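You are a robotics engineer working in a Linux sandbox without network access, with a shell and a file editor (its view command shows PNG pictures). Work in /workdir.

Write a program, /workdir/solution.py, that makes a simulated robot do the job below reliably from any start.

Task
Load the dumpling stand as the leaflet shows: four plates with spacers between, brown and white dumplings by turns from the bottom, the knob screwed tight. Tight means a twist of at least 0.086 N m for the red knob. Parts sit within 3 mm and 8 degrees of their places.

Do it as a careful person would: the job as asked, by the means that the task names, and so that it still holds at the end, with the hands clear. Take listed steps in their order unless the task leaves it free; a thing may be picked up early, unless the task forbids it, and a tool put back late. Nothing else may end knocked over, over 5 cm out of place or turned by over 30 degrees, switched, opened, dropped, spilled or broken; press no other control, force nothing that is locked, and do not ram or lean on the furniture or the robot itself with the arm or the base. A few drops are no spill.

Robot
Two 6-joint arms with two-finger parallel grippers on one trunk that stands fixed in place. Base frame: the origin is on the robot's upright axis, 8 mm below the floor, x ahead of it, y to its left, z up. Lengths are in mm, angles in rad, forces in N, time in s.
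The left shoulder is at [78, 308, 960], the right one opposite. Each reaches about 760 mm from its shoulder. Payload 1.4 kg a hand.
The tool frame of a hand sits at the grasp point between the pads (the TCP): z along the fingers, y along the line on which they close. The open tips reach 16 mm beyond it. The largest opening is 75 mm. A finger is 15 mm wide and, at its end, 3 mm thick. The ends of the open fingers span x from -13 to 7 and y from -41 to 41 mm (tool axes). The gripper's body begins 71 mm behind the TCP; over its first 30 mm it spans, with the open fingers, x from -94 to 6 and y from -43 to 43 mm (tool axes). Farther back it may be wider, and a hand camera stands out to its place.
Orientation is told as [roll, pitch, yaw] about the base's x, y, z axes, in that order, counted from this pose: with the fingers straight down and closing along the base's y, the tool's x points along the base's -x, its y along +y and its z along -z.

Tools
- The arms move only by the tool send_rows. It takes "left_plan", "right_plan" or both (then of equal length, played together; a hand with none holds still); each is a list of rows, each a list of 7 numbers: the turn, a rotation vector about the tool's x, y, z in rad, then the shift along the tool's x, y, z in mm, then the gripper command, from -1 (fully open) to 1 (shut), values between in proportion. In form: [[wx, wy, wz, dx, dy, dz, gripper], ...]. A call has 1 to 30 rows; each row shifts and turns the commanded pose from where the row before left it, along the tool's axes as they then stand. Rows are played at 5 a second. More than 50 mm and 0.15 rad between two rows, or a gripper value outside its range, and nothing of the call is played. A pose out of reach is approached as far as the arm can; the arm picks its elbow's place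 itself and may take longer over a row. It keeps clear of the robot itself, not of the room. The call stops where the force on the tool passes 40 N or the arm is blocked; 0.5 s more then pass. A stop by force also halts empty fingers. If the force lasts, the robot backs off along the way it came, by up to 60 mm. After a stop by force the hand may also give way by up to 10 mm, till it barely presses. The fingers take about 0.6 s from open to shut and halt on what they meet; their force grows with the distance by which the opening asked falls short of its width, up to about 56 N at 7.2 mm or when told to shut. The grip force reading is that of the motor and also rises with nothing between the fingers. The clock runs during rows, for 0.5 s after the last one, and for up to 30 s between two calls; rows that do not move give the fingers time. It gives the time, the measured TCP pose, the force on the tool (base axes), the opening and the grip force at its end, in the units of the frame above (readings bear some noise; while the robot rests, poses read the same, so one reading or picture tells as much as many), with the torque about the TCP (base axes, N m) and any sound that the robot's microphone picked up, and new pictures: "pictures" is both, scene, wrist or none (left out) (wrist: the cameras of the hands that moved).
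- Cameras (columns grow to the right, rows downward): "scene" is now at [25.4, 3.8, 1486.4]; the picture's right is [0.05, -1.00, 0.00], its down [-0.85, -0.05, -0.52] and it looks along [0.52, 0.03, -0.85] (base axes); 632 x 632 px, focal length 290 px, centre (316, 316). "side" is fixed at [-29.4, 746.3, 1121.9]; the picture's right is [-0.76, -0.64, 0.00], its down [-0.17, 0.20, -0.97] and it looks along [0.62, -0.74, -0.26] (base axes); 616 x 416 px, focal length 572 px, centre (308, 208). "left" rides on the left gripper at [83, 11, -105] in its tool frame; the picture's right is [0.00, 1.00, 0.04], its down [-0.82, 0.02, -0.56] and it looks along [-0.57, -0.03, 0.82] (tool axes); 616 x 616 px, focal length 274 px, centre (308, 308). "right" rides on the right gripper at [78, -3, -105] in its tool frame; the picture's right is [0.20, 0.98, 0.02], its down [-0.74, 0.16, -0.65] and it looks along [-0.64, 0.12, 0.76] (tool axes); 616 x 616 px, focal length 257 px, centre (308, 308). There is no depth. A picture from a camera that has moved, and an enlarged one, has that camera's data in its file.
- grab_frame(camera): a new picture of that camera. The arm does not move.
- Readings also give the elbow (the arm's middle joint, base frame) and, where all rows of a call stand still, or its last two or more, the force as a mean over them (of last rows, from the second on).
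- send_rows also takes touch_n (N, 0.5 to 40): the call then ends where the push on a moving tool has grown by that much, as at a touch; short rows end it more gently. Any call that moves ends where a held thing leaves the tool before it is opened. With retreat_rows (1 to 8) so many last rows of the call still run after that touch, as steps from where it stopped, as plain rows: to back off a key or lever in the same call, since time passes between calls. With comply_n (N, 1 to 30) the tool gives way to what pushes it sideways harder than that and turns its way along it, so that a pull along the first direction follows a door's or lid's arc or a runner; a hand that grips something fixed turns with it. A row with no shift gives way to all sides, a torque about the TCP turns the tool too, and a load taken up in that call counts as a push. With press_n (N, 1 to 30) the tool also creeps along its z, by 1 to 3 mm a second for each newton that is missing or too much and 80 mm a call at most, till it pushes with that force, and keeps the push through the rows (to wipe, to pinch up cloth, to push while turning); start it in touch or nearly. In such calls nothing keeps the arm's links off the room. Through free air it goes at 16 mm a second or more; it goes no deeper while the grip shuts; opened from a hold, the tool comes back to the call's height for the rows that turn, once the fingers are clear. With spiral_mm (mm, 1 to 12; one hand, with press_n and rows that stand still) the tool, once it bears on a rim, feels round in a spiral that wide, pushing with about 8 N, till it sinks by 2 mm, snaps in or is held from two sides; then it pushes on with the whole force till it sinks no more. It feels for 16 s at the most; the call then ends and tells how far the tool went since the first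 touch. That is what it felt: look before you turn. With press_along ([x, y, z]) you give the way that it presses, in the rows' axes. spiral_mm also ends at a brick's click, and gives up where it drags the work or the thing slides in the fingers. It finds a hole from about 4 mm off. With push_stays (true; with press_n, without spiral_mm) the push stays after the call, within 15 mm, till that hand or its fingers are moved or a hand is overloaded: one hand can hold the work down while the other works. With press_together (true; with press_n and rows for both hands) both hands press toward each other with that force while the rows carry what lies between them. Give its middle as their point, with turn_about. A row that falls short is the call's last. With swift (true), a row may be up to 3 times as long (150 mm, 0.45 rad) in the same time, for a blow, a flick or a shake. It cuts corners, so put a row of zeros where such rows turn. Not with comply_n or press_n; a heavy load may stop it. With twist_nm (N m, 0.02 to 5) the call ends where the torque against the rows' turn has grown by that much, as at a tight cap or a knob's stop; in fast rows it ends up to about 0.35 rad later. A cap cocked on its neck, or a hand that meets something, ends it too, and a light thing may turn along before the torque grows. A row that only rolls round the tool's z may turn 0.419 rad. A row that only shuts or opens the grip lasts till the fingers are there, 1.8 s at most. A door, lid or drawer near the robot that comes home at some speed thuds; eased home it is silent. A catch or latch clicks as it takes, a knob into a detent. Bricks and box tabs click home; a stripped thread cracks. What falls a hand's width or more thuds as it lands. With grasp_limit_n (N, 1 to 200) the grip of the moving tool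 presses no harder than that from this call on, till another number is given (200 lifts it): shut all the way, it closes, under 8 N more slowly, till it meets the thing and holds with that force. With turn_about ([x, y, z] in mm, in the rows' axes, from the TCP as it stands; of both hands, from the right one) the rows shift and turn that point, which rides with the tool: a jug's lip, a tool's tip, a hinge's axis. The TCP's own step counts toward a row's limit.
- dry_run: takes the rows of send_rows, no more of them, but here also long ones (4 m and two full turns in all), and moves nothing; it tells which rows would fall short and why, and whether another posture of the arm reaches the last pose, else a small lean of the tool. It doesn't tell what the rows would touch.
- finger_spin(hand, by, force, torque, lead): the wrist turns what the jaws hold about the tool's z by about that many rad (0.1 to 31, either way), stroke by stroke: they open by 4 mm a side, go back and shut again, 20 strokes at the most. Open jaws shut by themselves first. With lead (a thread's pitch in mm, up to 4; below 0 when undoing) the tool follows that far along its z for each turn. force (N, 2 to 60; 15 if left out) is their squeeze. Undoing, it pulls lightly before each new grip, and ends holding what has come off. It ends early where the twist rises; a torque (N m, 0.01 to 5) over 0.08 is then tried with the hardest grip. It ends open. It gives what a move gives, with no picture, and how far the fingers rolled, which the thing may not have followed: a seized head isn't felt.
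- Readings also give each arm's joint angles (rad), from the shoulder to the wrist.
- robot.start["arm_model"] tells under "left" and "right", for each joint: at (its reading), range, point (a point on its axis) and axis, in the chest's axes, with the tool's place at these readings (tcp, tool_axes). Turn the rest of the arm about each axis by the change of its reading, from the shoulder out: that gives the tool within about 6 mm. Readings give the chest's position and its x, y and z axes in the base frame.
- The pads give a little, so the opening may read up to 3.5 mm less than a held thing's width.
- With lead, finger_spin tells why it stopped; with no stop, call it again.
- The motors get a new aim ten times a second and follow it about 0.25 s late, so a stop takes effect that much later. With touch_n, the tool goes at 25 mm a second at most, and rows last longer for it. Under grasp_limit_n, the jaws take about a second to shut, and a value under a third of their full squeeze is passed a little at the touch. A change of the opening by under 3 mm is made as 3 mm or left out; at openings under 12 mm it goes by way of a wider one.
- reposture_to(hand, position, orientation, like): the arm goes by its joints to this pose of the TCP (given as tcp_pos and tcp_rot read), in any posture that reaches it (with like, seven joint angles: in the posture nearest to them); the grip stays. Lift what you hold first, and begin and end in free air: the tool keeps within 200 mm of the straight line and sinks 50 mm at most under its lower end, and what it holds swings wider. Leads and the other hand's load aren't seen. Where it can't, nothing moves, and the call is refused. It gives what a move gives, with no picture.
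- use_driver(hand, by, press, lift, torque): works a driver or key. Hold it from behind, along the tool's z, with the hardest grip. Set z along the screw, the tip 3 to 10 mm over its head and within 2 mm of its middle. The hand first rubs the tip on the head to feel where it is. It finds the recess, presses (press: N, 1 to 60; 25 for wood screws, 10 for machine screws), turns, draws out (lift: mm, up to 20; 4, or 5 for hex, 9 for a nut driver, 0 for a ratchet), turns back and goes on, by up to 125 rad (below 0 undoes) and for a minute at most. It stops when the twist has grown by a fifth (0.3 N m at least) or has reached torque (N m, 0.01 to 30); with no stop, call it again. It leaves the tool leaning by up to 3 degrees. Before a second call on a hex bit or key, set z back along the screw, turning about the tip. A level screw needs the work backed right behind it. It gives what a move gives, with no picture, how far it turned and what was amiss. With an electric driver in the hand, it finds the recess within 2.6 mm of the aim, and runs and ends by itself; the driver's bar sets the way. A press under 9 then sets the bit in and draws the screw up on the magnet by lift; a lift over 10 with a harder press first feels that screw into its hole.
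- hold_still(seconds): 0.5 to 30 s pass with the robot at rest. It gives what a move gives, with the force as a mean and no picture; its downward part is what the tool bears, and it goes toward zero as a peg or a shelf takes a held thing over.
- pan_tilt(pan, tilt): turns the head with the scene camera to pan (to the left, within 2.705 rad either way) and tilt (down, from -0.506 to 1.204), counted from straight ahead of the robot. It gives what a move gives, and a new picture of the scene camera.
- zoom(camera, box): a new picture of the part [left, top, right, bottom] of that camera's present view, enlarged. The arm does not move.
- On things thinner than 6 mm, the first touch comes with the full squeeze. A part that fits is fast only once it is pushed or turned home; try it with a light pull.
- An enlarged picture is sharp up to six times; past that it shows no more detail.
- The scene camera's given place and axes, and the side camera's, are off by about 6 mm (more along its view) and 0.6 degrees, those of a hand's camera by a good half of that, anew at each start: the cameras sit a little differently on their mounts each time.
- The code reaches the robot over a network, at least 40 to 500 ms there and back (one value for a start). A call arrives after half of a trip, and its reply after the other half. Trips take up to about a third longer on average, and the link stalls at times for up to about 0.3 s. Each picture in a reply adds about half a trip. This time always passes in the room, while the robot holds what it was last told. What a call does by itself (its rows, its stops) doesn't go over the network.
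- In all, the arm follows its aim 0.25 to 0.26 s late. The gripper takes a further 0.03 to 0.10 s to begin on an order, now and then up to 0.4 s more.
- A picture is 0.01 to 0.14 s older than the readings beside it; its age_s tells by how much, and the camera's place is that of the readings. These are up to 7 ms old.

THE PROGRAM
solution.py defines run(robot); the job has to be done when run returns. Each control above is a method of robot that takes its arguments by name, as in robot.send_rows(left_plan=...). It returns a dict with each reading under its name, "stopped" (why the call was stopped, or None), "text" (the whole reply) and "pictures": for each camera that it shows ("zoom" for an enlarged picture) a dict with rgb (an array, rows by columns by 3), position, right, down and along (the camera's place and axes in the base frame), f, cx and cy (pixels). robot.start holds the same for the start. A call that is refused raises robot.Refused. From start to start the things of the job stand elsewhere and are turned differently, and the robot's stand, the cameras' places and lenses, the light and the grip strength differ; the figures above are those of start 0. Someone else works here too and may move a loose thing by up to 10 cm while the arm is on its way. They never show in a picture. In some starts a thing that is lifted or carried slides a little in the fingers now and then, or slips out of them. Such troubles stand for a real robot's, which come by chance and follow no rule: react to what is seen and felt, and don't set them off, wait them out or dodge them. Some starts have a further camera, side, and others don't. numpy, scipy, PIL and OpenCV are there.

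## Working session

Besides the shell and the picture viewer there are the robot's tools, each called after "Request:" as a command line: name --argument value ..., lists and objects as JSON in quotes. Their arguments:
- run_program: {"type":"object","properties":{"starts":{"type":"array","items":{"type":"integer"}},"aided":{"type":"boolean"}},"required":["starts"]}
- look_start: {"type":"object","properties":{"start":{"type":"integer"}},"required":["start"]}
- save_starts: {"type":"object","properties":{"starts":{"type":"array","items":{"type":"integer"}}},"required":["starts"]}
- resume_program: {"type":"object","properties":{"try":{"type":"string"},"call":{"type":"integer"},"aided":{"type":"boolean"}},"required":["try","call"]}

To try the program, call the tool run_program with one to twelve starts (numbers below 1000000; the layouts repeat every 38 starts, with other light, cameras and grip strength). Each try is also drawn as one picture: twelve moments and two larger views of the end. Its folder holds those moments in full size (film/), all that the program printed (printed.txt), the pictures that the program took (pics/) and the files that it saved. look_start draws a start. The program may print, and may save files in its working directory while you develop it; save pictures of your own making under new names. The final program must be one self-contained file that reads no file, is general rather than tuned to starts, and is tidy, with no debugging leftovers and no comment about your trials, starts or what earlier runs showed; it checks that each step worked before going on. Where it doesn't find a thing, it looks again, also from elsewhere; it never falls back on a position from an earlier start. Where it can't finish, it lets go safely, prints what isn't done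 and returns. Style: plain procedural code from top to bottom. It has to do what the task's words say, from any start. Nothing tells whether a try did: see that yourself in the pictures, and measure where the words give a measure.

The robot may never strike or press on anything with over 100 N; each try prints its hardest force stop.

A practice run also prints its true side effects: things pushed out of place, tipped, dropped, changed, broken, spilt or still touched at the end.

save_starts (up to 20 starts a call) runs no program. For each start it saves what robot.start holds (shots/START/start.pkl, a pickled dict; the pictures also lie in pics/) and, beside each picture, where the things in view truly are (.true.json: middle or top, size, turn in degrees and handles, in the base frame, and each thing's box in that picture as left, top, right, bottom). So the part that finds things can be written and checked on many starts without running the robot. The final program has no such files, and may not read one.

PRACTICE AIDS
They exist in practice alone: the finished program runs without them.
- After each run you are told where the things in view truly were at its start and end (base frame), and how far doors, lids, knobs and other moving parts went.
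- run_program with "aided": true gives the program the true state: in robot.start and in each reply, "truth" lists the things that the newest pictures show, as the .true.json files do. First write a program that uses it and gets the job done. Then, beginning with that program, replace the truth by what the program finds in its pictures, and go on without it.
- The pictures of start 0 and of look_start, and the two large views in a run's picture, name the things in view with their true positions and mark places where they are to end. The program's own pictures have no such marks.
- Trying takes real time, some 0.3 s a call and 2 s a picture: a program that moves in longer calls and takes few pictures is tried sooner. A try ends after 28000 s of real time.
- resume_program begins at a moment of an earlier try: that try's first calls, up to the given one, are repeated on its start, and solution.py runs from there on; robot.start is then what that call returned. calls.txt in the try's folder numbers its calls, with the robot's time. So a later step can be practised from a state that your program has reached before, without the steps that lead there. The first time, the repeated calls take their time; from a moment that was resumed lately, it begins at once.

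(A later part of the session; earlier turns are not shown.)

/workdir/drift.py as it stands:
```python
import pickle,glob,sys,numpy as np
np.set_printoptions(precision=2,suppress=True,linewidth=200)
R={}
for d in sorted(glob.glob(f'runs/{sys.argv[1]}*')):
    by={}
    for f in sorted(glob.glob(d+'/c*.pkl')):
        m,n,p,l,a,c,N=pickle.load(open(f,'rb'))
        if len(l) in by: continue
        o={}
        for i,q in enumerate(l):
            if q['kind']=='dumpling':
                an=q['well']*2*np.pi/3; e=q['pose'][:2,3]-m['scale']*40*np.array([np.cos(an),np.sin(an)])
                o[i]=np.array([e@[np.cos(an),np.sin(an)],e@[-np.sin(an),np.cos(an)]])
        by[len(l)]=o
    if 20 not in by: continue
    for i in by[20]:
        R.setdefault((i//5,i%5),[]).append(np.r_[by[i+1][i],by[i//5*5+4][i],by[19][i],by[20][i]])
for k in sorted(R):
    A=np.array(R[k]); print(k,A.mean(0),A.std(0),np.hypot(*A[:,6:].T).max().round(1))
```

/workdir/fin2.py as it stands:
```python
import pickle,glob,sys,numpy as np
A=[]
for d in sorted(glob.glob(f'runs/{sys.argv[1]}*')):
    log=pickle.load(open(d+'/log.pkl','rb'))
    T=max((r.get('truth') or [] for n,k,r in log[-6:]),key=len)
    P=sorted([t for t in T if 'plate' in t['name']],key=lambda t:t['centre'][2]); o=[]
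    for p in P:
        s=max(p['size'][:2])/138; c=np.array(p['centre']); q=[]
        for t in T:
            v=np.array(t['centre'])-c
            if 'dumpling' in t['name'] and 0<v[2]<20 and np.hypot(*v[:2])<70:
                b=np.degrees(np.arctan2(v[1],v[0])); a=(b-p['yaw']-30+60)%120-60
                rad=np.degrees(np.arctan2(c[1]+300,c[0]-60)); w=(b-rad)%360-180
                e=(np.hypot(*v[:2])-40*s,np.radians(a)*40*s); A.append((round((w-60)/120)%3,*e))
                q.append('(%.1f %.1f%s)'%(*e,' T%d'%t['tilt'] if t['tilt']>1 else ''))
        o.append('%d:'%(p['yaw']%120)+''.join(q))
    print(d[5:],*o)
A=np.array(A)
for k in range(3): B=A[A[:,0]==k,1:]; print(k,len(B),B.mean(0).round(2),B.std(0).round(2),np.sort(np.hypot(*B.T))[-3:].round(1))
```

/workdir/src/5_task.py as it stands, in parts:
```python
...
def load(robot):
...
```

```bash
cd /workdir && cat src/4_motion.py src/9_dev.py; cat replay.py; cat mk.sh final.sh tr.sh sm.sh
```

```text
# ---------------------------------------------------------------- moving

BENCH_EDGE, BENCH_TOP = 210, 897
BENCH = np.array([(BENCH_EDGE, y, BENCH_TOP) for y in range(-600, 601, 15)])
STIFFNESS = np.array([80e3, 80e3, 80e3, 13e3, 10e3, 10e3])
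FRICTION = np.array([.003, .011, .011, .009, .005, .005])
JERK = np.array([.0013, .0022, .0025, .0025, .002, .0015])
STAND_WEIGHT, PART_WEIGHT = 6.3, .45


def joints_for(side, T):
    """The true joint angles for a true tool pose, and the margin that the motors have to their limits."""
    arm = ARMS[side]
    q, span = solve(inv(where(arm['on'])) @ T)
    motor = q - arm['basis'] @ arm['errors']
    return q, min(span, (JOINT_LIMITS - abs(motor)).min())


def radial(side, point):
    return bearing(point[:2] - arm_base(side)[:2, 3])


def surroundings(side, gap, load=(), ignore=(), other_at=None):
    """What an arm and its load have to keep clear of, with the other hand where it is or at the given poses."""
    other = ARMS[OTHER[side]]
    skip = list(ignore) + held(side) + LOADED * carries_stand(side)
    points = [BENCH, apply(where(MODEL['board']), MODEL['tray'])]
    points += [apply(sized(where(part)), SKINS[part['kind']]) for part in known_parts()
               if not any(part is one for one in skip)]
    postures = [other['frames']] if other_at is None else [chain(joints_for(OTHER[side], T)[0]) for T in other_at]
    for frames, (joint, body) in itertools.product(postures, arm_solids(OTHER[side], other['gap'])):
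        corners = body['corners'] + 15 * np.sign(body['corners'] - body['centre'])
        points.append(apply(where(other['on']) @ frames[joint], (2 * corners + corners[:, None]).reshape(-1, 3) / 3))
    bodies = [(joint, np.eye(4), body) for joint, body in arm_solids(side, gap)]
    bodies += [(6, sized(part['pose']), body) for part in load for body in SOLIDS[part['kind']]]
    return {'side': side, 'points': cKDTree(np.vstack(points)), 'bodies': bodies, 'floor': where(MODEL['board'])[2, 3]}


def clearance(around, T, enough=30):
    """The free room round the arm at a tool pose; below zero in a collision or out of reach."""
    q, margin = joints_for(around['side'], T)
    room = min(enough, 400 * (margin - .025))
    if room < -30:
        return room
    frames, base = chain(q), where(ARMS[around['side']]['on'])
    for joint, pose, body in around['bodies']:
        F = base @ frames[joint] @ pose
        corners = apply(F, body['corners'])
        room = min(room, corners[:, 2].min() - around['floor'],
                   np.maximum(corners[:, 0] - BENCH_EDGE, corners[:, 2] - BENCH_TOP).min())
        near = around['points'].query_ball_point(apply(F, body['centre']), body['reach'] + enough)
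        if near:
            planes = body['planes'] @ inv(F)
            room = min(room, (around['points'].data[near] @ planes[:, :3].T + planes[:, 3]).max(1).min())
    return room


def route(around, start, goal):
    """A free way between two tool poses: straight if it can be, else over points tried at random."""
    ends = [(T, clearance(around, T)) for T in (start, goal)]

    def free(A, B, margin):
        path = between(A, B, 10, .05)
        return all(clearance(around, path[i]) >= min([margin] + [room - 1 + .12 * norm((path[i] - T)[:3, 3])
                                                                 for T, room in ends])
                   for i in [-1, *RNG.permutation(len(path) - 1)])

    ways = ([[start]], [[goal]])
    stops = [start, goal] if free(start, goal, 25) else None
    for attempt in range(900):
        if stops:
            return [T for A, B in zip(stops, stops[1:]) for T in between(A, B, 10, .05)]
        margin, wide = 25 * .998 ** attempt, min(1, .3 + attempt / 40) * RNG.uniform(.15, 1)
        via = start @ motion(vector(inv(start) @ goal) * np.clip(RNG.uniform(-.4, 1.4), 0, 1))
        via = shift(*wide * RNG.uniform([-150, -120, -20], [80, 120, 260])) @ via
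        via = via @ motion(np.r_[0, 0, 0, RNG.normal(0, .25 * wide ** 2, 3)])
        for known in ways:
            known.sort(key=lambda way: norm((way[-1] - via)[:3, 3]) + 60 * len(way))
        links = [next((way + [via] for way in known[:5] if free(way[-1], via, margin)), None) for known in ways]
        for known, link in zip(ways, links):
            known += [link] if link else []
        stops = links[0] + links[1][-2::-1] if all(links) else None
    raise RuntimeError(f"the {around['side']} arm finds no free way")


def way_out(around, T):
    """A pose above and behind a grip, from which the hand comes and goes most freely."""
    options = [raised(T, up) @ shift(0, 0, -back) for up, back in ((35, 20), (45, 0), (20, 40), (5, 55))]
    return max(options, key=lambda out: sum(clearance(around, P, 12) for P in between(T, out, 12)))


def send(robot, side, aims, **options):
    """Plays a list of motor aims, one a row."""
    arm = ARMS[side]
    rows = []
    for q in aims:
        for T in between(arm['aim'], arm_base(side) @ chain(q)[6], 48, .145):
            v = vector(inv(arm['aim']) @ T)
            rows.append([round(float(x), 9) for x in (*v[3:], *v[:3], arm['grip'])])
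            arm['aim'] = T
    arm['aim'] = arm_base(side) @ chain(aims[-1])[6]
    for first in range(0, len(rows), 30):
        reply = take_readings(robot.send_rows(**{side + '_plan': rows[first:first + 30]}, **options))
        if reply['stopped']:
            for each in SIDE:
                ARMS[each]['aim'] = read_tool(reply, each)
            raise RuntimeError(f"the {side} arm was stopped: {reply['stopped']}")
        if 'out of reach' in reply['text']:
            arm['aim'] = arm_base(side) @ chain(arm['q'] + arm['sag'])[6]
            raise RuntimeError(f'the {side} arm fell short of its aim')
    return reply


def anchor(robot, side):
    """States a resting arm's aim outright, as small errors add up over many rows."""
    arm = ARMS[side]
    T = arm_base(side) @ chain(arm['q'] + arm['sag'])[6]
    angles = Rotation.from_matrix((T @ DOWN)[:3, :3]).as_euler('xyz')
    with contextlib.suppress(robot.Refused):
        take_readings(robot.reposture_to(hand=side, position=T[:3, 3].tolist(), orientation=angles.tolist(),
                                         like=arm['posture']))
        arm['aim'] = T


def drive(robot, side, targets, learn=.3, push=0, **options):
    """Moves through true joint angles, aiming ahead by the joints' friction, the load and a push downward."""
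    arm = ARMS[side]
    push -= (STAND_WEIGHT + PART_WEIGHT * len(LOADED)) * carries_stand(side)
    offset = arm['basis'] @ arm['errors']
    reached, ways, aims = arm['q'] + offset, np.zeros(6), []
    for target in targets:
        moving = abs(target - reached) > 2e-4
        ways = np.where(moving, np.sign(target - reached), ways)
        reached = np.where(moving, target, reached)
        motor = reached - offset + np.eye(6)[0] * abs(ways[0]) * (ways[0] + arm['play']) * GEAR_PLAY
        frames = chain(reached)
        torques = -push * frames[6][2, :3] @ jacobian(frames)[:3]
        aims.append(motor + arm['sag'] + ways * arm['friction'] + torques / STIFFNESS)
    reply = send(robot, side, aims + aims[-1:], **options)
    short = (motor - arm['q']) * np.where(ways == 0, 2 * (abs(motor - arm['q']) > .003), 1)
    lesson = learn * np.clip(short, -.01, .01)
    arm['sag'] = np.clip(arm['sag'] + lesson, -.04, .04)
    arm['friction'] = np.clip(arm['friction'] + ways * lesson / 5, .5 * FRICTION, 2 * FRICTION)
    trace('drive', side, len(targets), ways, short, arm['sag'], arm['friction'])
    return reply


def follow(robot, side, path, **options):
    return drive(robot, side, [joints_for(side, T)[0] for T in path], **options)


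def glide(robot, side, goal, step=6, **options):
    """A straight, slow move."""
    return follow(robot, side, between(where(ARMS[side]), goal, step, step / 100), **options)


def travel(robot, side, goal):
    """A move through free air that speeds up and slows down gently."""
    arm = ARMS[side]
    if norm(vector(inv(where(arm)) @ goal) / np.repeat([12, .06], 3)) < 1:
        return
    around = surroundings(side, max(arm['gap'], 37.5 * (1 - arm['grip'])), held(side))
    path = [where(arm)] + route(around, where(arm), goal)
    joints = np.array([joints_for(side, T)[0] for T in path])
    t = np.linspace(0, 1, min(29, len(path) // 2 + 4))[1:]
    at = (3 * t ** 2 - 2 * t ** 3) * (len(path) - 1)
    drive(robot, side, np.array([np.interp(at, range(len(path)), column) for column in joints.T]).T)


def settle(robot, side, goal, across=.7, height=1., tries=10):
    """Nudges the fewest joints that it takes until the tool is that near the goal."""
    arm = ARMS[side]
    weight = np.kron(np.eye(2), goal[:3, :3]) / np.array([across, across, height, .015, .015, .04])[:, None]
    for attempt in range(tries):
        miss = weight @ vector(inv(where(arm)) @ goal)
        if norm(miss) < 1.2 + attempt / 10:
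            break
        J = weight @ jacobian(arm['frames'])
        options = []
        for use in itertools.product((0, 1), repeat=6):
            step = np.linalg.lstsq(J * use, miss, rcond=None)[0] * use
            options.append((norm(miss - J @ step) ** 2 + norm(J * JERK * use) ** 2, step))
        step = min(options[1:], key=lambda option: option[0])[1]
        drive(robot, side, [arm['q'] + arm['basis'] @ arm['errors'] + step], .5)
    trace('settle', side, attempt, (goal - where(arm))[:3, 3])
    return norm((goal - where(arm))[:3, 3])


def dip(robot, side, depth):
    """Lowers the tool by the shoulder alone, which keeps it from straying sideways."""
    arm = ARMS[side]
    step = np.eye(6)[1] * depth / (norm(arm['pose'][:2, 3]) - 20)
    drive(robot, side, [arm['q'] + arm['basis'] @ arm['errors'] + step * k / 5 for k in range(1, 6)], 0)


def set_fingers(robot, side, gap, force=200):
    """Eases off whatever the arm pushes with, then moves the fingers."""
    arm = ARMS[side]
    rest = [arm['q'] + arm['sag']]
    send(robot, side, rest)
    arm['grip'] = 1 - min(gap, 75) / 37.5
    send(robot, side, rest * 3, grasp_limit_n=force)


def snap(robot, name, point=None, width=0):
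    """Takes a picture, enlarged to that width round a point if one is given."""
    if point is None:
        return prepare(name, robot.grab_frame(camera=name)['pictures'][name])
    whole = MODEL['views'][name]
    ray = apply(inv(where(CAMERAS[name])), point)
    size = min(whole['rgb'].shape[:2])
    half = np.clip(whole['f'] * width / 2 / max(ray[2], 1), size / 12, size / 2)
    u, v = np.clip(project(whole, ray), half, size - half)
    reply = robot.zoom(camera=name, box=[int(u - half), int(v - half), int(u + half), int(v + half)])
    return prepare(name, reply['pictures']['zoom'])


def look(robot, names, point=None, width=0):
    """Fits the model to a new picture from each of these cameras, and marks the parts that they show."""
    for part in PARTS:
        part['seen'] = False
    for name in names:
        study(snap(robot, name, point, width))


import pickle, sys, os, traceback, time, copy
np.set_printoptions(precision=2, suppress=True, linewidth=250)
DEV = {'n': 0, 'fits': [], 'log': [], 'out': None, 't': 0, 'last': {}}
RESUME = None
def say(*a):
    if DEV['out'] is None: DEV['out'] = open('trace.txt', 'w')
    print(f"[{DEV['n']} {DEV['t']:.0f}s]", *[f'{x:.2f}' if isinstance(x, float) else x for x in a], file=DEV['out'], flush=True)
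def nm(p): return (p['colour'] if p['kind'] == 'dumpling' else p['kind'])[:2] + str([i for i, x in enumerate(PARTS) if x is p][0])
def caller():
    f = sys._getframe(2); o = []
    while f and f.f_code.co_name not in ('run', 'load', 'persist'): o.append(f.f_code.co_name); f = f.f_back
    return '<'.join([n for n in o[1:] if n != 'look'][:2])
def state(): return (dict(MODEL, views={k: dict(v, rgb=np.zeros(v['rgb'].shape[:2] + (0,))) for k, v in MODEL['views'].items()}), NODES, PARTS, LOADED, ARMS, CAMERAS, DEV['n'])
def restore(fn):
    m, n, p, l, a, c, DEV['n'] = pickle.load(open(fn, 'rb')); MODEL.update(m); NODES[:] = n; PARTS[:] = p; LOADED[:] = l; ARMS.update(a); CAMERAS.update(c)
def trace(what, *a):
    if what == 'fit': DEV['fits'].append(a)
    elif what == 'look':
        pic = a[0]; name = [k for k, v in CAMERAS.items() if v is pic['camera']][0]; im = pic['rgb'].copy(); F = [t for t in DEV['fits'] if t[0] is pic]; DEV['fits'] = []
        for t in F:
            ok = t[3] >= .55 and t[4] <= 30
            for u in t[2][::2]: cv2.circle(im, tuple(int(v) for v in np.clip((u - .5) * 16, -1e5, 1e5)), 8, (0, 255, 255) if ok else (255, 0, 255), -1, cv2.LINE_AA, 4)
        k = 1 if name == 'scene' else -1
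        cv2.imwrite(f"o{pic.get('n', 0):04d}.jpg", im[::k, ::k, ::-1], [1, 88])
        say('look', name, caller(), f"s={MODEL['scale']:.3f}", len(F), ' '.join(f"{nm(t[1])}{'*' * (t[1]['state'] == 'held')}:{t[3]:.2f}/{t[4]:.0f}" + ('(%.1f %.1f %.1f|%.1f %.1f)' % (*t[7][:3], norm(t[7][3:5]) / DEG, t[7][5] / DEG) if t[1]['state'] == 'held' or t[4] > 8 else '') for t in F if t[1]['state'] == 'held' or t[3] < .55 or t[4] > 8))
    elif what == 'drive': say('  drive', a[0], a[1], a[2].astype(int), (a[3] * 1e3).round(1), 'F', DEV['last'].get(a[0] + '_ft_force'), 'gap', DEV['last'].get(a[0] + '_finger_gap'))
    elif what == 'settle': say(' settle', caller(), *a)
    elif what == 'plan': b = a[1]; say('PLAN', float(a[0]), *([nm(b[0]), middle(b[0]).round(), b[1], np.degrees(b[2:4]).round(), b[4]['point'].round(), b[4].get('lean', '')] if b else []))
    elif what == 'axis':
        if DEV['n'] > 8 or a[2] > a[1]: say('axis', nm(a[0]), float(a[1]), float(a[2]), round(lean_of(a[3]) / DEG), round(bearing(a[3][:3, 2]) / DEG), middle(a[0]).round())
    elif what == 'note': say('NOTE', *a)
    elif what == 'seek': DEV['fits'] = []; say('seek', nm(a[0]), np.array(a[1]) if len(a[1]) < 20 else (np.argmax(a[1]), np.sort(a[1])[-4:]))
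    elif what == 'candidate':
        if a[2] and (DEV['n'] > 8 or a[0]['state'] != 'loose' or lean_of(a[0]['pose']) > .3): say('FOUND' if a[0]['state'] == 'loose' else 'cand', nm(a[0]), float(a[1]), middle(a[0]).round(), 'lean', lean_of(a[0]['pose']) / DEG, *[float(t[3]) for t in DEV['fits'][-1:]])
        DEV['fits'] = []
    elif what == 'step': say('STEP', *a, [(nm(p), round(float(p['doubts']), 1)) for p in known_parts() if p['doubts'] > .9]); pickle.dump(state(), open(f"c{DEV['n']:04d}.pkl", 'wb'))
class Proxy:
    def __init__(s, robot): s.r = robot; s.start = robot.start; s.Refused = robot.Refused; s.truth = {}; s.keep('start', {}, robot.start)
    def keep(s, name, kw, r):
        for p in (r.get('pictures') or {}).values(): p['n'] = DEV['n']
        DEV['log'].append((name, kw, {k: ({c: {a: b for a, b in p.items() if a != 'rgb'} for c, p in v.items()} if k == 'pictures' else v) for k, v in r.items()}))
        if 'time_s' in r: DEV['t'] = r['time_s']; DEV['last'] = r
        extra = [l for l in r['text'].split('\n') if l and not l.startswith(('left_', 'right_', 'time_s', 'chest', 'head')) and 'times; it has' not in l and l != 'taken' and 'joints allow' not in l]
        if extra and name != 'start': say('TEXT', name, extra)
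        for i, t in enumerate(r.get('truth') or []):
            v = (*t['centre'], t.get('tilt'), t.get('yaw')); old = s.truth.setdefault(t['name'], set())
            if v not in old and name != 'start' and (DEV['n'] > 30 or t['name'] == 'stand foot'): say('TRUTH', t['name'], v)
            old.add(v)
    def __getattr__(s, name):
        def call(**kw):
            r = getattr(s.r, name)(**kw); DEV['n'] += 1; s.keep(name, kw, r); return r
        return call
_run = run
def run(robot):
    try:
        if RESUME: MODEL['vacant'] = []; restore(RESUME); robot = Proxy(robot); load(robot); withdraw(robot)
        else: _run(Proxy(robot))
    except BaseException: say(traceback.format_exc()); print(traceback.format_exc().splitlines()[-1])
    finally: pickle.dump(DEV['log'], open('log.pkl', 'wb')); say('END', len(LOADED), 'cpu', time.process_time())
import pickle,glob,sys,re,os,cv2,numpy as np
sys.path.insert(0,'/tmp')
import sol as S
S.trace=lambda *a:None
def frames(d,want,base=None,first=0):
    """yields (call, label, picture) with the model as it stood, for looks whose trace line matches want"""
    log=pickle.load(open(d+'/log.pkl','rb'))
    files=sorted(glob.glob(d+'/pics/*.png'),key=lambda f:int(os.path.basename(f).split('_')[0]))
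    calls=[i+first for i,(n,k,r) in enumerate(log) if i and r.get('pictures')]
    fn=dict(zip(calls[::-1],files[::-1]))
    looks={int(m[1]):m[2] for l in open(d+'/trace.txt') for m in [re.match(r'\[(\d+) \d+s\] look (\w+ \S+)',l)] if m}
    cs=sorted(int(f[-8:-4]) for f in glob.glob(d+'/c*.pkl'))
    for a,b in zip(cs,cs[1:]+[9999]):
        ns=[n for n in looks if a<n<=b and re.search(want,looks[n]) and 'inspect' not in looks[n]]+[n for n in looks if a-2<n<=a and re.search(want,looks[n]) and 'inspect' in looks[n]]
        for n in ns:
            S.restore(f'{d}/c{a:04d}.pkl')
            for i in range(a+1,n):
                if 'left_tcp_pos' in log[i-first][2]: S.take_readings(log[i-first][2])
            name,kw,r=log[n-first]; p=dict(list(r['pictures'].values())[0],rgb=cv2.imread(fn[n])[...,::-1].copy())
            pic=S.prepare(kw['camera'],p); S.study(pic)
            yield n,looks[n],pic
#!/bin/sh
cat /workdir/src/[1-9]_*.py "$@" > /workdir/solution.py
#!/bin/sh
cat /workdir/src/[1-5]_*.py | grep -v -E '^\s*trace\(' | sed 's/for n in range(int(MOST_TURNS/for _ in range(int(MOST_TURNS/' > /workdir/solution.py
python3 -m py_compile /workdir/solution.py && awk 'length>120{print "long", NR}' /workdir/solution.py; grep -n -E '[^.]trace|DEV|nm\(' /workdir/solution.py; python3 -m pyflakes /workdir/solution.py 2>&1 | head; wc -l /workdir/solution.py
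#!/bin/bash
# tr.sh run from to [exclude-regex]
awk -v a=$2 -v b=$3 '{ if (match($0,/^\[[0-9]+/)) n=substr($0,2,RLENGTH-1)+0; if (n>=a && n<=b) print }' /workdir/runs/$1/trace.txt | grep -v -E "taken|joints allow|${4:-@@@}" | cut -c1-${W:-170}
#!/bin/bash
# sm.sh run-prefix [max lines]
for d in /workdir/runs/$1*; do echo "== $(basename $d)"; awk '/STEP/{st=$4" "$5} /TROUBLE|TEXT|END|FOUND|^[A-Za-z]*Error/{print "("st") "$0}' $d/trace.txt | sed 's/; the commanded pose is now the measured one//; s/NOTE TROUBLE/!/' | cut -c1-${W:-150} | head -${2:-25}; done
```

```bash
cd /workdir && W=200 ./tr.sh 050_start25 0 260 "drive|settle" | head -90; ls runs/050_start25 | head -40; ls runs/050_start25/pics | head
```

```text
[1 1s] STEP 0 []
[6 11s] look scene survey s=0.960 0 
[6 11s] look scene survey s=0.960 0 
[6 11s] look scene survey s=0.960 0 
[6 11s] axis br7 0.02 0.61 90 -96 [ 556. -231.  769.]
[6 11s] cand br7 0.37 [ 556. -231.  769.] lean 90.00 0.28
[6 11s] axis br7 0.02 0.47 90 -84 [584. -62. 769.]
[6 11s] cand br7 0.37 [584. -62. 769.] lean 90.00 0.21
[6 11s] axis br8 0.05 0.42 90 -96 [580. -86. 769.]
[6 11s] cand br8 0.35 [580. -86. 769.] lean 90.00 0.21
[6 11s] axis br8 0.03 0.62 90 60 [ 555. -231.  769.]
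[6 11s] cand br8 0.35 [ 555. -231.  769.] lean 90.00 0.49
[6 11s] axis br8 0.03 0.40 90 72 [580. -89. 769.]
[6 11s] cand br8 0.35 [580. -89. 769.] lean 90.00 0.20
[6 11s] axis br8 0.03 0.41 90 -96 [ 578. -102.  769.]
[6 11s] cand br8 0.34 [ 578. -102.  769.] lean 90.00 0.18
[6 11s] axis br8 0.07 0.72 110 60 [ 550. -274.  769.]
[6 11s] cand br8 0.29 [ 550. -274.  769.] lean 110.00 0.30
[6 11s] axis br8 0.22 0.61 90 72 [ 551. -265.  769.]
[6 11s] FOUND br8 0.26 [ 542. -266.  763.] lean 94.38 0.72
[6 11s] axis br9 -0.03 0.60 90 60 [ 537. -349.  768.]
[6 11s] cand br9 0.21 [ 537. -349.  768.] lean 90.00 0.13
[6 11s] axis br9 0.26 0.76 30 96 [344. 507. 768.]
[6 11s] cand br9 0.21 [344. 507. 768.] lean 30.00 0.19
[6 11s] FOUND kn17 0.54 [ 260. -170.  765.] lean 80.03 0.98
[8 27s] look right survey s=0.994 7 st4:0.68/9(-1.5 -0.1 0.0|0.3 8.0) br8:0.00/0
[8 27s] axis br9 0.16 0.37 30 96 [481.  66. 760.]
[8 27s] cand br9 0.29 [481.  66. 760.] lean 0.00 0.47
[8 27s] axis br9 0.17 0.49 60 -120 [ 559. -224.  760.]
[8 27s] cand br9 0.29 [ 559. -224.  760.] lean 60.00 0.19
[8 27s] axis br9 -0.02 0.49 60 84 [583. -75. 760.]
[8 27s] cand br9 0.27 [583. -75. 760.] lean 60.00 0.27
[8 27s] axis br9 -0.02 0.75 60 96 [571.  54. 760.]
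[8 27s] cand br9 0.21 [571.  54. 760.] lean 60.00 0.23
[11 41s] look left survey s=0.993 10 st4:0.32/2
[11 41s] axis br9 -0.10 0.40 60 -120 [ 561. -174.  757.]
[11 41s] cand br9 0.28 [ 561. -174.  757.] lean 60.00 0.37
[11 41s] axis br9 -0.06 0.47 110 60 [ 572. -117.  757.]
[11 41s] cand br9 0.27 [ 572. -117.  757.] lean 110.00 0.20
[14 52s] look left survey s=0.995 3 
[17 61s] look right survey s=0.995 9 st4:0.75/14(-3.8 -6.9 2.2|1.3 -0.1) br8:0.12/0
[17 61s] axis br9 -0.06 0.39 60 96 [ 571. -143.  759.]
[17 61s] cand br9 0.29 [ 571. -143.  759.] lean 60.00 0.23
[17 61s] axis br9 -0.16 0.37 30 132 [ 564. -195.  759.]
[17 61s] cand br9 0.26 [ 564. -195.  759.] lean 30.00 0.21
[17 61s] axis br9 -0.07 0.64 60 84 [ 556. -239.  759.]
[17 61s] cand br9 0.24 [ 556. -239.  759.] lean 60.00 0.24
[17 61s] axis br9 0.11 0.57 110 -84 [ 540. -342.  759.]
[17 61s] cand br9 0.24 [ 540. -342.  759.] lean 110.00 0.12
[18 66s] STEP 0 [('br8', 1.9)]
[20 72s] look left calibrate s=0.993 16 st4:0.70/9(-0.5 -0.0 2.2|0.3 -0.0) br8:0.52/7
[22 76s] look left calibrate s=0.990 6 st4:0.78/9(-0.5 -0.1 1.8|0.1 -0.0) br8:0.24/1
[24 81s] look left calibrate s=0.987 11 br8:0.23/9(5.7 -2.9 -1.1|14.0 -0.0)
[26 86s] look left calibrate s=0.987 13 st4:0.78/9(-0.9 -0.2 1.1|0.2 -0.2) br8:0.16/4
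[28 89s] look left calibrate s=0.986 15 br8:0.13/1
[30 94s] look right calibrate s=0.986 17 wh15:0.46/2 br8:0.35/0
[32 98s] look right calibrate s=0.986 6 
[34 103s] look right calibrate s=0.986 17 br8:0.33/1
[36 109s] look right calibrate s=0.985 10 pl0:0.54/2 br8:0.23/3
[38 113s] look right calibrate s=0.985 11 br8:0.25/1
[38 113s] STEP 0 plate steel [('br8', 3.0)]
[45 126s] look scene survey<recover s=0.985 9 
[45 126s] look scene survey<recover s=0.985 2 
[45 126s] look scene survey<recover s=0.985 15 br8:0.14/0
[45 126s] axis br8 -0.05 0.38 90 72 [584. -59. 768.]
[45 126s] cand br8 0.38 [584. -59. 768.] lean 90.00 0.25
[45 126s] axis br8 -0.01 0.59 90 72 [ 556. -231.  768.]
[45 126s] cand br8 0.36 [ 556. -231.  768.] lean 90.00 0.49
[45 126s] axis br8 -0.03 0.61 90 72 [ 556. -231.  768.]
[45 126s] cand br8 0.36 [ 556. -231.  768.] lean 90.00 0.50
[45 126s] axis br8 0.02 0.37 90 -96 [ 575. -110.  768.]
[45 126s] cand br8 0.35 [ 575. -110.  768.] lean 90.00 0.16
[45 126s] axis br8 0.02 0.42 90 72 [ 575. -108.  768.]
[45 126s] cand br8 0.35 [ 575. -108.  768.] lean 90.00 0.16
[45 126s] axis br8 0.02 0.63 90 72 [ 549. -274.  768.]
[45 126s] cand br8 0.30 [ 549. -274.  768.] lean 90.00 0.11
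[45 126s] axis br8 0.28 0.57 30 0 [ 549. -265.  768.]
[45 126s] cand br8 0.24 [ 549. -265.  768.] lean 0.00 0.52
[45 126s] axis br8 -0.03 0.61 90 -96 [ 539. -331.  768.]
[45 126s] cand br8 0.20 [ 539. -331.  768.] lean 90.00 0.09
[45 126s] axis br8 0.18 0.78 110 -96 [344. 505. 768.]
[45 126s] cand br8 0.20 [344. 505. 768.] lean 110.00 0.29
[47 134s] look right survey<recover s=0.985 5 
[47 134s] axis br8 0.04 0.55 110 -84 [582. -58. 768.]
[47 134s] cand br8 0.30 [582. -58. 768.] lean 110.00 0.24
[47 134s] axis br8 0.03 0.33 90 180 [ 558. -200.  768.]
[47 134s] cand br8 0.28 [ 558. -200.  768.] lean 0.00 0.23
[47 134s] axis br8 0.10 0.41 90 -120 [478.  65. 768.]
[47 134s] cand br8 0.24 [478.  65. 768.] lean 90.00 0.17
[47 134s] axis br8 -0.01 0.60 60 -108 [533. -98. 768.]
c0001.pkl
c0018.pkl
c0038.pkl
c0095.pkl
c0157.pkl
c0237.pkl
c0239.pkl
c0258.pkl
c0275.pkl
c0292.pkl
c0309.pkl
c0326.pkl
c0343.pkl
calls.txt
film
film.png
log.pkl
o0004.jpg
o0005.jpg
o0006.jpg
o0008.jpg
o0011.jpg
o0014.jpg
o0017.jpg
o0020.jpg
o0022.jpg
o0024.jpg
o0026.jpg
o0028.jpg
o0030.jpg
o0032.jpg
o0034.jpg
o0036.jpg
o0038.jpg
o0043.jpg
o0044.jpg
o0045.jpg
o0047.jpg
o0050.jpg
o0053.jpg
000_left.json
000_left.png
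000_right.json
000_right.png
000_scene.json
000_scene.png
000_side.json
000_side.png
001_scene.json
001_scene.png
```

```bash
cd /workdir && python3 drift.py 050; python3 drift.py 044; python3 fin2.py 050
```

```text
(0, 1) [0.21 0.11 0.02 0.19 0.07 0.05 0.14 0.08] [0.62 0.66 0.63 0.74 0.67 0.69 0.66 0.68] 1.6
(0, 2) [-0.15  0.31 -0.15  0.37 -0.21  0.49 -0.02  0.48] [0.45 0.55 0.49 0.61 0.52 0.86 0.58 0.68] 2.3
(0, 3) [-0.44 -0.12 -0.44 -0.12 -0.19  0.17 -0.14  0.1 ] [0.45 0.82 0.45 0.82 0.62 1.03 0.53 1.  ] 2.4
(1, 1) [ 0.26  0.15  0.03  0.2  -0.02  0.32  0.01  0.64] [0.37 0.51 0.79 0.86 0.8  1.09 0.82 0.99] 2.2
(1, 2) [ 0.13 -0.23  0.1  -0.17 -0.   -0.   -0.04 -0.01] [0.4  0.49 0.44 0.58 0.6  0.56 0.55 0.7 ] 1.8
(1, 3) [ 0.07 -0.37  0.07 -0.37 -0.04 -0.72 -0.2  -0.68] [0.31 0.56 0.31 0.56 0.59 0.9  0.59 0.84] 2.5
(2, 1) [0.74 0.34 0.29 0.8  0.24 0.39 0.28 0.44] [0.54 0.48 0.77 1.21 0.89 1.27 0.92 0.96] 2.1
(2, 2) [-0.12  0.11 -0.17  0.2  -0.12  0.36 -0.57  0.4 ] [0.44 0.33 0.49 0.36 0.53 0.4  0.64 0.43] 2.3
(2, 3) [ 0.07 -0.46  0.07 -0.46  0.27 -0.31  0.14 -0.31] [0.51 0.55 0.51 0.55 0.6  0.65 0.63 0.57] 1.3
(3, 1) [ 0.31  0.09  0.02  0.17  0.02  0.17  0.01 -0.07] [0.32 0.36 0.74 0.64 0.74 0.64 0.78 0.64] 2.5
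(3, 2) [ 0.2   0.02  0.18  0.03  0.18  0.03 -0.02  0.19] [0.51 0.49 0.56 0.56 0.56 0.56 0.56 0.57] 1.1
(3, 3) [-0.12 -0.31 -0.12 -0.31 -0.12 -0.31 -0.11 -0.34] [0.36 0.65 0.36 0.65 0.36 0.65 0.56 0.85] 2.2
(0, 1) [-0.27  0.28 -0.36  0.4  -0.29  0.28 -0.37  0.14] [0.42 0.51 0.49 0.79 0.45 0.78 0.58 0.87] 2.0
(0, 2) [-0.22  0.26 -0.24  0.28 -0.46  0.34 -0.47  0.43] [0.41 0.53 0.47 0.59 0.48 0.66 0.47 0.68] 1.5
(0, 3) [ 0.06 -0.46  0.06 -0.46  0.14 -0.13  0.23 -0.14] [0.42 0.48 0.42 0.48 0.81 0.43 0.68 0.47] 1.5
(1, 1) [ 0.28 -0.03  0.31  0.31  0.18  0.74  0.26  0.77] [0.36 0.46 0.41 0.63 0.52 0.65 0.47 0.91] 2.3
(1, 2) [-0.02 -0.23 -0.03 -0.21 -0.01 -0.16  0.02 -0.2 ] [0.59 0.6  0.62 0.64 0.67 0.78 0.67 0.9 ] 2.4
(1, 3) [ 0.14 -0.15  0.14 -0.15  0.18 -0.21  0.13 -0.24] [0.34 0.65 0.34 0.65 0.56 0.7  0.62 0.6 ] 1.6
(2, 1) [0.16 0.22 0.24 0.66 0.2  0.65 0.3  0.67] [0.34 0.57 0.41 0.99 0.46 1.26 0.47 0.86] 1.8
(2, 2) [ 0.28 -0.34  0.3  -0.34  0.38 -0.19  0.05 -0.24] [0.56 0.66 0.63 0.61 0.56 0.58 0.61 0.59] 1.5
(2, 3) [-0.15 -0.26 -0.15 -0.26  0.01 -0.08 -0.03 -0.1 ] [0.53 0.46 0.53 0.46 0.6  0.5  0.57 0.58] 1.3
(3, 1) [0.37 0.1  0.43 0.54 0.43 0.54 0.26 0.42] [0.7  0.52 0.85 0.7  0.85 0.7  0.58 0.83] 2.0
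(3, 2) [0.1  0.27 0.11 0.34 0.11 0.34 0.03 0.66] [0.42 0.41 0.43 0.46 0.43 0.46 0.37 0.59] 1.6
(3, 3) [-0.05 -0.13 -0.05 -0.13 -0.05 -0.13  0.16 -0.33] [0.41 0.38 0.41 0.38 0.41 0.38 0.49 0.47] 1.4
050_start20 102:(-0.8 1.3)(0.6 -0.1)(-0.9 -1.6) 101:(0.1 2.8)(-1.1 -3.2) 100:(0.0 0.5)(0.8 2.2)(0.4 -0.8)
050_start21 92:(-1.2 0.0)(-0.5 0.5)(-0.3 0.7) 91:(-0.7 -0.2) 93:(0.7 0.0)(-1.2 -0.6)
050_start22 115:(-0.5 -0.6) 112:(-2.9 0.3)(-1.1 1.0)(-0.4 0.5) 118:(-0.6 -1.7)(-0.8 0.8)
050_start23 103:(1.4 0.9)(-0.9 -1.0)(0.1 0.6) 101:(0.4 -0.2)(-1.2 -0.9) 99:(-1.2 0.4)(0.2 -1.1)(0.8 0.8)
050_start24 112:(0.4 0.8)(-1.5 1.1)(-0.7 -0.3) 112:(-0.8 -1.7)(-0.3 0.2) 111:(-0.8 -1.1)(0.0 0.5)(0.8 0.0)
050_start25 49: 95: 50:
050_start26 3:(-0.6 1.1)(0.3 1.6)(-0.6 -0.2) 0: 3:(-0.7 -1.0)(-0.1 -1.1)(0.3 1.6)
050_start27 119:(0.3 -0.3)(-0.4 -1.2)(-0.3 0.4) 0:(0.3 1.2) 119:(-0.7 0.7)(0.3 1.9)(-0.8 1.2)
050_start53 97:(-2.6 -1.4) 93:(0.3 -1.0)(-1.0 0.7)(-0.2 0.7) 95:(-1.1 -0.0)(-1.6 -1.2)
050_start83 106:(-0.1 0.7)(-1.2 -0.0)(-0.9 -0.3) 103:(-0.3 -1.0) 105:(-0.8 0.7)(-0.9 -0.3)(1.3 0.8)
050_start88 104:(-0.2 -0.1)(-1.0 -1.0)(-0.8 -1.0) 101: 99:(-0.8 1.1)(-1.2 0.3)(0.4 -1.4)
050_start92 3:(-0.3 1.0)(-0.0 1.9)(-0.1 -0.1) 3:(0.4 -1.0) 1:(-0.4 0.3)(0.5 0.5)(-0.5 -0.1)
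0 27 [-0.51 -0.39] [0.57 0.96] [1.8 1.8 3.4]
1 25 [-0.14  0.53] [1.05 1.1 ] [2.8 2.9 3. ]
2 23 [-0.52  0.12] [0.44 0.81] [1.5 1.5 1.9]
```

```bash
cd /workdir && python3 -c "
import cv2,numpy as np
ims=[cv2.imread(f'runs/050_start25/'+n) for n in ('pics/001_scene.png','o0004.jpg','o0006.jpg','o0017.jpg')]
ims=[cv2.resize(i,(632,632)) for i in ims]
cv2.imwrite('/tmp/a.jpg',np.vstack([np.hstack(ims[:2]),np.hstack(ims[2:])]))"
```

```text
(no output)
```

View /tmp/a.jpg

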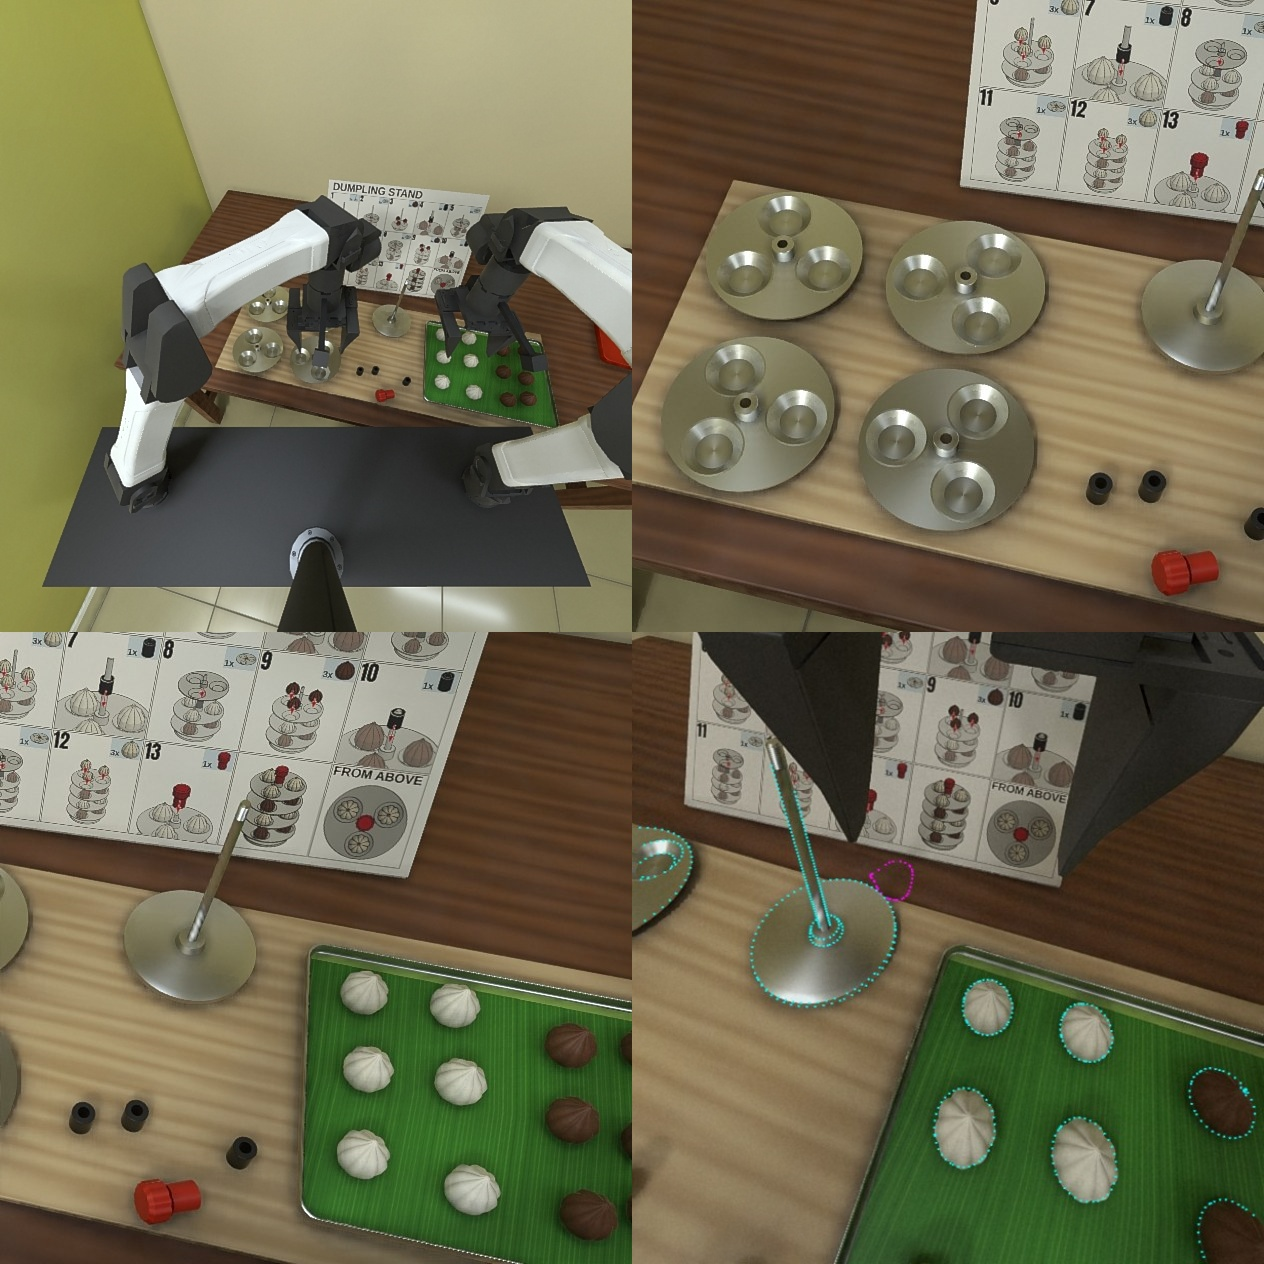

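```bash
cd /workdir && ls shots | sort -n | tr '\n' ' '; cat fin2.py; python3 - <<'E'
import pickle,glob,numpy as np,re,json,os
rows={}
for d in sorted(glob.glob('runs/0[345]*_start*')):
    n=int(d.split('start')[1])
    if n in rows or not os.path.exists(d+'/log.pkl'): continue
    try: log=pickle.load(open(d+'/log.pkl','rb'))
    except Exception: continue
    if log[0][2].get('time_s',0)>1: continue
    T={}
    for name,kw,r in log[:45]:
        for t in r.get('truth') or []: T.setdefault(t['name'],set()).add(tuple(np.round(t['centre'])))
    P=np.array([p for k,v in T.items() if re.search('dumpling|plate|spacer|knob|stand',k) for p in v])
    if len(P): rows[n]=(P.min(0)[:2],P.max(0)[:2],list(T.get('stand foot',[0]))[0])
for n in sorted(rows,key=lambda n:(n%38,n)): print(n%38,n,*rows[n][:2],np.array(rows[n][2]))
E
```

```text
0 1 2 3 4 5 6 7 8 9 10 11 12 13 14 15 16 17 18 19 import pickle,glob,sys,numpy as np
A=[]
for d in sorted(glob.glob(f'runs/{sys.argv[1]}*')):
    log=pickle.load(open(d+'/log.pkl','rb'))
    T=max((r.get('truth') or [] for n,k,r in log[-6:]),key=len)
    P=sorted([t for t in T if 'plate' in t['name']],key=lambda t:t['centre'][2]); o=[]
    for p in P:
        s=max(p['size'][:2])/138; c=np.array(p['centre']); q=[]
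        for t in T:
            v=np.array(t['centre'])-c
            if 'dumpling' in t['name'] and 0<v[2]<20 and np.hypot(*v[:2])<70:
                b=np.degrees(np.arctan2(v[1],v[0])); a=(b-p['yaw']-30+60)%120-60
                rad=np.degrees(np.arctan2(c[1]+300,c[0]-60)); w=(b-rad)%360-180
                e=(np.hypot(*v[:2])-40*s,np.radians(a)*40*s); A.append((round((w-60)/120)%3,*e))
                q.append('(%.1f %.1f%s)'%(*e,' T%d'%t['tilt'] if t['tilt']>1 else ''))
        o.append('%d:'%(p['yaw']%120)+''.join(q))
    print(d[5:],*o)
A=np.array(A)
for k in range(3): B=A[A[:,0]==k,1:]; print(k,len(B),B.mean(0).round(2),B.std(0).round(2),np.sort(np.hypot(*B.T))[-3:].round(1))
0 0 [ 438. -389.] [721. 285.] [646. -34. 850.]
0 38 [ 438. -389.] [721. 285.] [646. -34. 850.]
1 1 [ 392. -274.] [568. 441.] [526. 123. 845.]
1 39 [ 385. -270.] [573. 460.] [528. 131. 845.]
2 2 [ 346. -462.] [520. 223.] [ 455. -118.  866.]
3 3 [ 451. -216.] [621. 400.] [574.  96. 842.]
4 4 [ 364. -403.] [627. 254.] [517. -38. 841.]
4 42 [ 364. -403.] [627. 254.] [517. -38. 841.]
5 5 [ 400. -256.] [616. 469.] [534. 130. 845.]
5 43 [ 397. -256.] [616. 469.] [534. 130. 845.]
6 6 [ 330. -485.] [492. 215.] [ 427. -101.  841.]
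6 44 [ 330. -485.] [491. 214.] [ 427. -101.  841.]
7 7 [ 411. -310.] [603. 371.] [591. -19. 840.]
7 83 [ 411. -310.] [603. 371.] [591. -19. 840.]
8 8 [ 434. -251.] [626. 435.] [525. 110. 857.]
9 9 [ 398. -356.] [598. 263.] [538. -32. 841.]
9 47 [ 398. -356.] [598. 263.] [538. -33. 841.]
10 10 [ 356. -232.] [528. 443.] [474. 115. 837.]
11 11 [ 356. -413.] [548. 253.] [539. -97. 836.]
11 49 [ 356. -413.] [548. 253.] [539. -97. 836.]
12 12 [ 395. -270.] [592. 397.] [546.  43. 835.]
12 88 [ 395. -270.] [592. 397.] [546.  43. 835.]
13 13 [ 419. -437.] [663. 227.] [ 565. -111.  843.]
13 51 [ 419. -437.] [663. 227.] [ 565. -111.  843.]
14 14 [ 344. -431.] [520. 252.] [ 467. -103.  848.]
15 15 [ 466. -425.] [638. 281.] [594. -73. 846.]
15 53 [ 466. -425.] [638. 281.] [594. -73. 846.]
16 16 [ 328. -261.] [526. 425.] [454.  82. 847.]
16 54 [ 328. -261.] [526. 425.] [454.  82. 847.]
16 92 [ 328. -261.] [526. 425.] [454.  82. 847.]
17 17 [ 272. -389.] [569. 316.] [445. -35. 851.]
17 55 [ 272. -389.] [569. 316.] [445. -35. 851.]
18 18 [ 423. -341.] [646. 251.] [577. -56. 871.]
18 56 [ 423. -341.] [646. 251.] [578. -58. 853.]
19 19 [ 347. -221.] [583. 402.] [512.  56. 830.]
20 20 [ 413. -492.] [671. 173.] [ 572. -150.  843.]
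21 21 [ 308. -431.] [619. 209.] [515. -98. 840.]
22 22 [ 424. -270.] [591. 413.] [583.  80. 840.]
23 23 [ 426. -413.] [598. 283.] [528. -78. 847.]
24 24 [ 324. -441.] [513. 214.] [438. -97. 879.]
25 25 [ 245. -558.] [540. 143.] [ 478. -217.  848.]
26 26 [ 394. -252.] [634. 466.] [546. 125. 836.]
27 27 [ 324. -236.] [579. 413.] [444.  73. 839.]
```

```bash
cd /workdir && W=200 ./tr.sh 050_start25 45 350 "drive|settle|axis|cand|look" | head -50; python3 - <<'E'
import pickle
log=pickle.load(open('runs/050_start25/log.pkl','rb'))
for t in log[1][2]['truth']: print(t['name'],t['centre'],t['size'],t.get('yaw'))
E
```

```text
[61 185s] PLAN 18.59 pl1 [390. 157. 761.] left [-43.  53.] [ 483. -220.  766.] -0.02
[69 199s] NOTE gap 18.60 17.70 37.10
[71 201s] seek pl1 [0.41 0.42 0.56 0.65 0.75 0.71 0.59 0.5  0.42]
[71 201s] NOTE hold 1.47 [-50.85  -2.72] tilt 52.97
[83 218s] NOTE dip -12.56 [-0.63  1.31]
[89 236s] NOTE lowered 0.95
[95 245s] NOTE placed True [ 0.05 -0.12] 0.20 0.06
[95 245s] STEP 1 dumpling brown []
[98 249s] PLAN 29.50 br5 [ 384. -505.  768.] right [-32.  45.] [ 455. -192.  771.] 0.00
[108 265s] NOTE squeeze 3.11 [0.0, 0.0, 0.0]
[114 272s] NOTE squeeze 0.11 [0.0, 0.3, 0.2, 0.8, 0.7, 0.2]
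[118 277s] NOTE squeeze 2.21 [0.1, 0.0, 0.0]
[124 284s] NOTE squeeze -0.79 [1.0, 0.6, 0.5, 0.7, 0.8, 0.8]
[128 289s] NOTE squeeze 1.31 [0.2, 0.1, 0.2]
[134 296s] NOTE squeeze -1.49 [1.5, 1.6, 1.3, 0.7, 1.3, 1.9]
[135 298s] TRUTH brown dumpling (379.0, -499.0, 805.0, 0, -131.0)
[140 304s] NOTE squeeze -1.49 [1.3, 1.7, 1.3, 1.2, 1.8, 0.7]
[141 304s] NOTE hold 14.25 [-24.69   0.  ] tilt 44.92
[143 312s] TRUTH brown dumpling (450.0, -188.0, 824.0, 1, -123.0)
[146 315s] TRUTH brown dumpling (450.0, -191.0, 796.0, 1, -124.0)
[149 317s] TRUTH brown dumpling (451.0, -190.0, 792.0, 1, -124.0)
[151 319s] TRUTH brown dumpling (451.0, -189.0, 791.0, 0, -124.0)
[152 322s] TRUTH brown dumpling (451.0, -190.0, 791.0, 0, -124.0)
[157 329s] NOTE placed True 0.30 3.45 0.26
[157 329s] STEP 2 dumpling brown []
[163 341s] NOTE drag [8, 7] [[-24, -18, -18, -12, -12, -12, -12, -12, -12, -12, -12, -6, -6, -6, -6, -6, -12], [46, 46, 46, 46, 46, 46, 46, 46, 46, 46, 46, 46, 49, 49, 49, 49, 52]]
[163 341s] NOTE turn left -70.00 slip -0.01
[164 347s] TRUTH brown dumpling (482.0, -178.0, 791.0, 4, -175.0)
[165 347s] seek pl1 [0.21 0.2  0.15 0.19 0.26 0.53 0.61 0.61 0.54 0.45]
[165 347s] NOTE turn left -70.00 slip -18.68
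[166 354s] TRUTH brown dumpling (516.0, -208.0, 791.0, 4, 113.0)
[167 354s] seek pl1 [0.22 0.19 0.18 0.18 0.23 0.31 0.33 0.37 0.61 0.68]
[167 354s] NOTE turn left -1.68 slip -17.26
[168 357s] TRUTH brown dumpling (516.0, -209.0, 791.0, 4, 112.0)
[169 357s] seek pl1 [0.74 0.74]
[169 357s] NOTE turn left -0.33 slip -17.59
[170 359s] TRUTH brown dumpling (516.0, -210.0, 791.0, 0, 112.0)
[176 368s] PLAN 28.12 br6 [ 321. -484.  769.] right [-65.  45.] [ 457. -191.  772.] 0.00
[186 385s] NOTE squeeze 3.11 [0.1, 0.0, 0.1]
[187 386s] TRUTH brown dumpling (318.0, -479.0, 775.0, 0, 142.0)
[192 392s] NOTE squeeze 0.11 [0.0, 0.5, 0.1, 0.5, 0.1, 0.6]
[196 397s] NOTE squeeze 2.21 [0.0, 0.0, 0.0]
[202 404s] NOTE squeeze -0.79 [0.2, 0.8, 0.5, 0.8, 0.6, 0.8]
[206 409s] NOTE squeeze 1.31 [0.0, 0.1, 0.0]
[212 417s] NOTE squeeze -1.49 [1.2, 1.3, 1.0, 0.9, 0.8, 1.1]
[213 418s] TRUTH brown dumpling (317.0, -479.0, 803.0, 0, 142.0)
[218 424s] NOTE squeeze -1.49 [1.3, 0.7, 0.9, 1.0, 1.3, 1.5]
[219 424s] NOTE hold 14.25 [-24.6   0. ] tilt 45.45
[221 432s] TRUTH brown dumpling (453.0, -187.0, 825.0, 1, -177.0)
[224 436s] TRUTH brown dumpling (453.0, -188.0, 796.0, 1, -177.0)
stand foot [478.0, -217.0, 848.0] [110.0, 107.0, 191.0] 70.0
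steamer plate [507.0, -14.0, 764.0] [134.0, 136.0, 24.0] -71.0
brown dumpling [376.0, -558.0, 775.0] [35.0, 34.0, 36.0] -75.0
brown dumpling [300.0, -530.0, 775.0] [35.0, 34.0, 36.0] 47.0
brown dumpling [248.0, -515.0, 775.0] [35.0, 34.0, 36.0] 74.0
black spacer [321.0, -113.0, 763.0] [18.0, 18.0, 22.0] -152.0
steamer plate [540.0, 143.0, 764.0] [134.0, 136.0, 24.0] 95.0
white dumpling [415.0, -419.0, 775.0] [35.0, 34.0, 36.0] -38.0
white dumpling [348.0, -404.0, 775.0] [35.0, 34.0, 36.0] 116.0
white dumpling [264.0, -388.0, 775.0] [35.0, 34.0, 36.0] -72.0
black spacer [323.0, -153.0, 763.0] [18.0, 18.0, 22.0] -161.0
steamer plate [357.0, 2.0, 764.0] [134.0, 136.0, 24.0] -70.0
brown dumpling [379.0, -499.0, 775.0] [35.0, 34.0, 36.0] -131.0
brown dumpling [317.0, -479.0, 775.0] [35.0, 34.0, 36.0] 141.0
brown dumpling [245.0, -466.0, 775.0] [35.0, 34.0, 36.0] 110.0
black spacer [294.0, -229.0, 763.0] [18.0, 18.0, 22.0] -44.0
```

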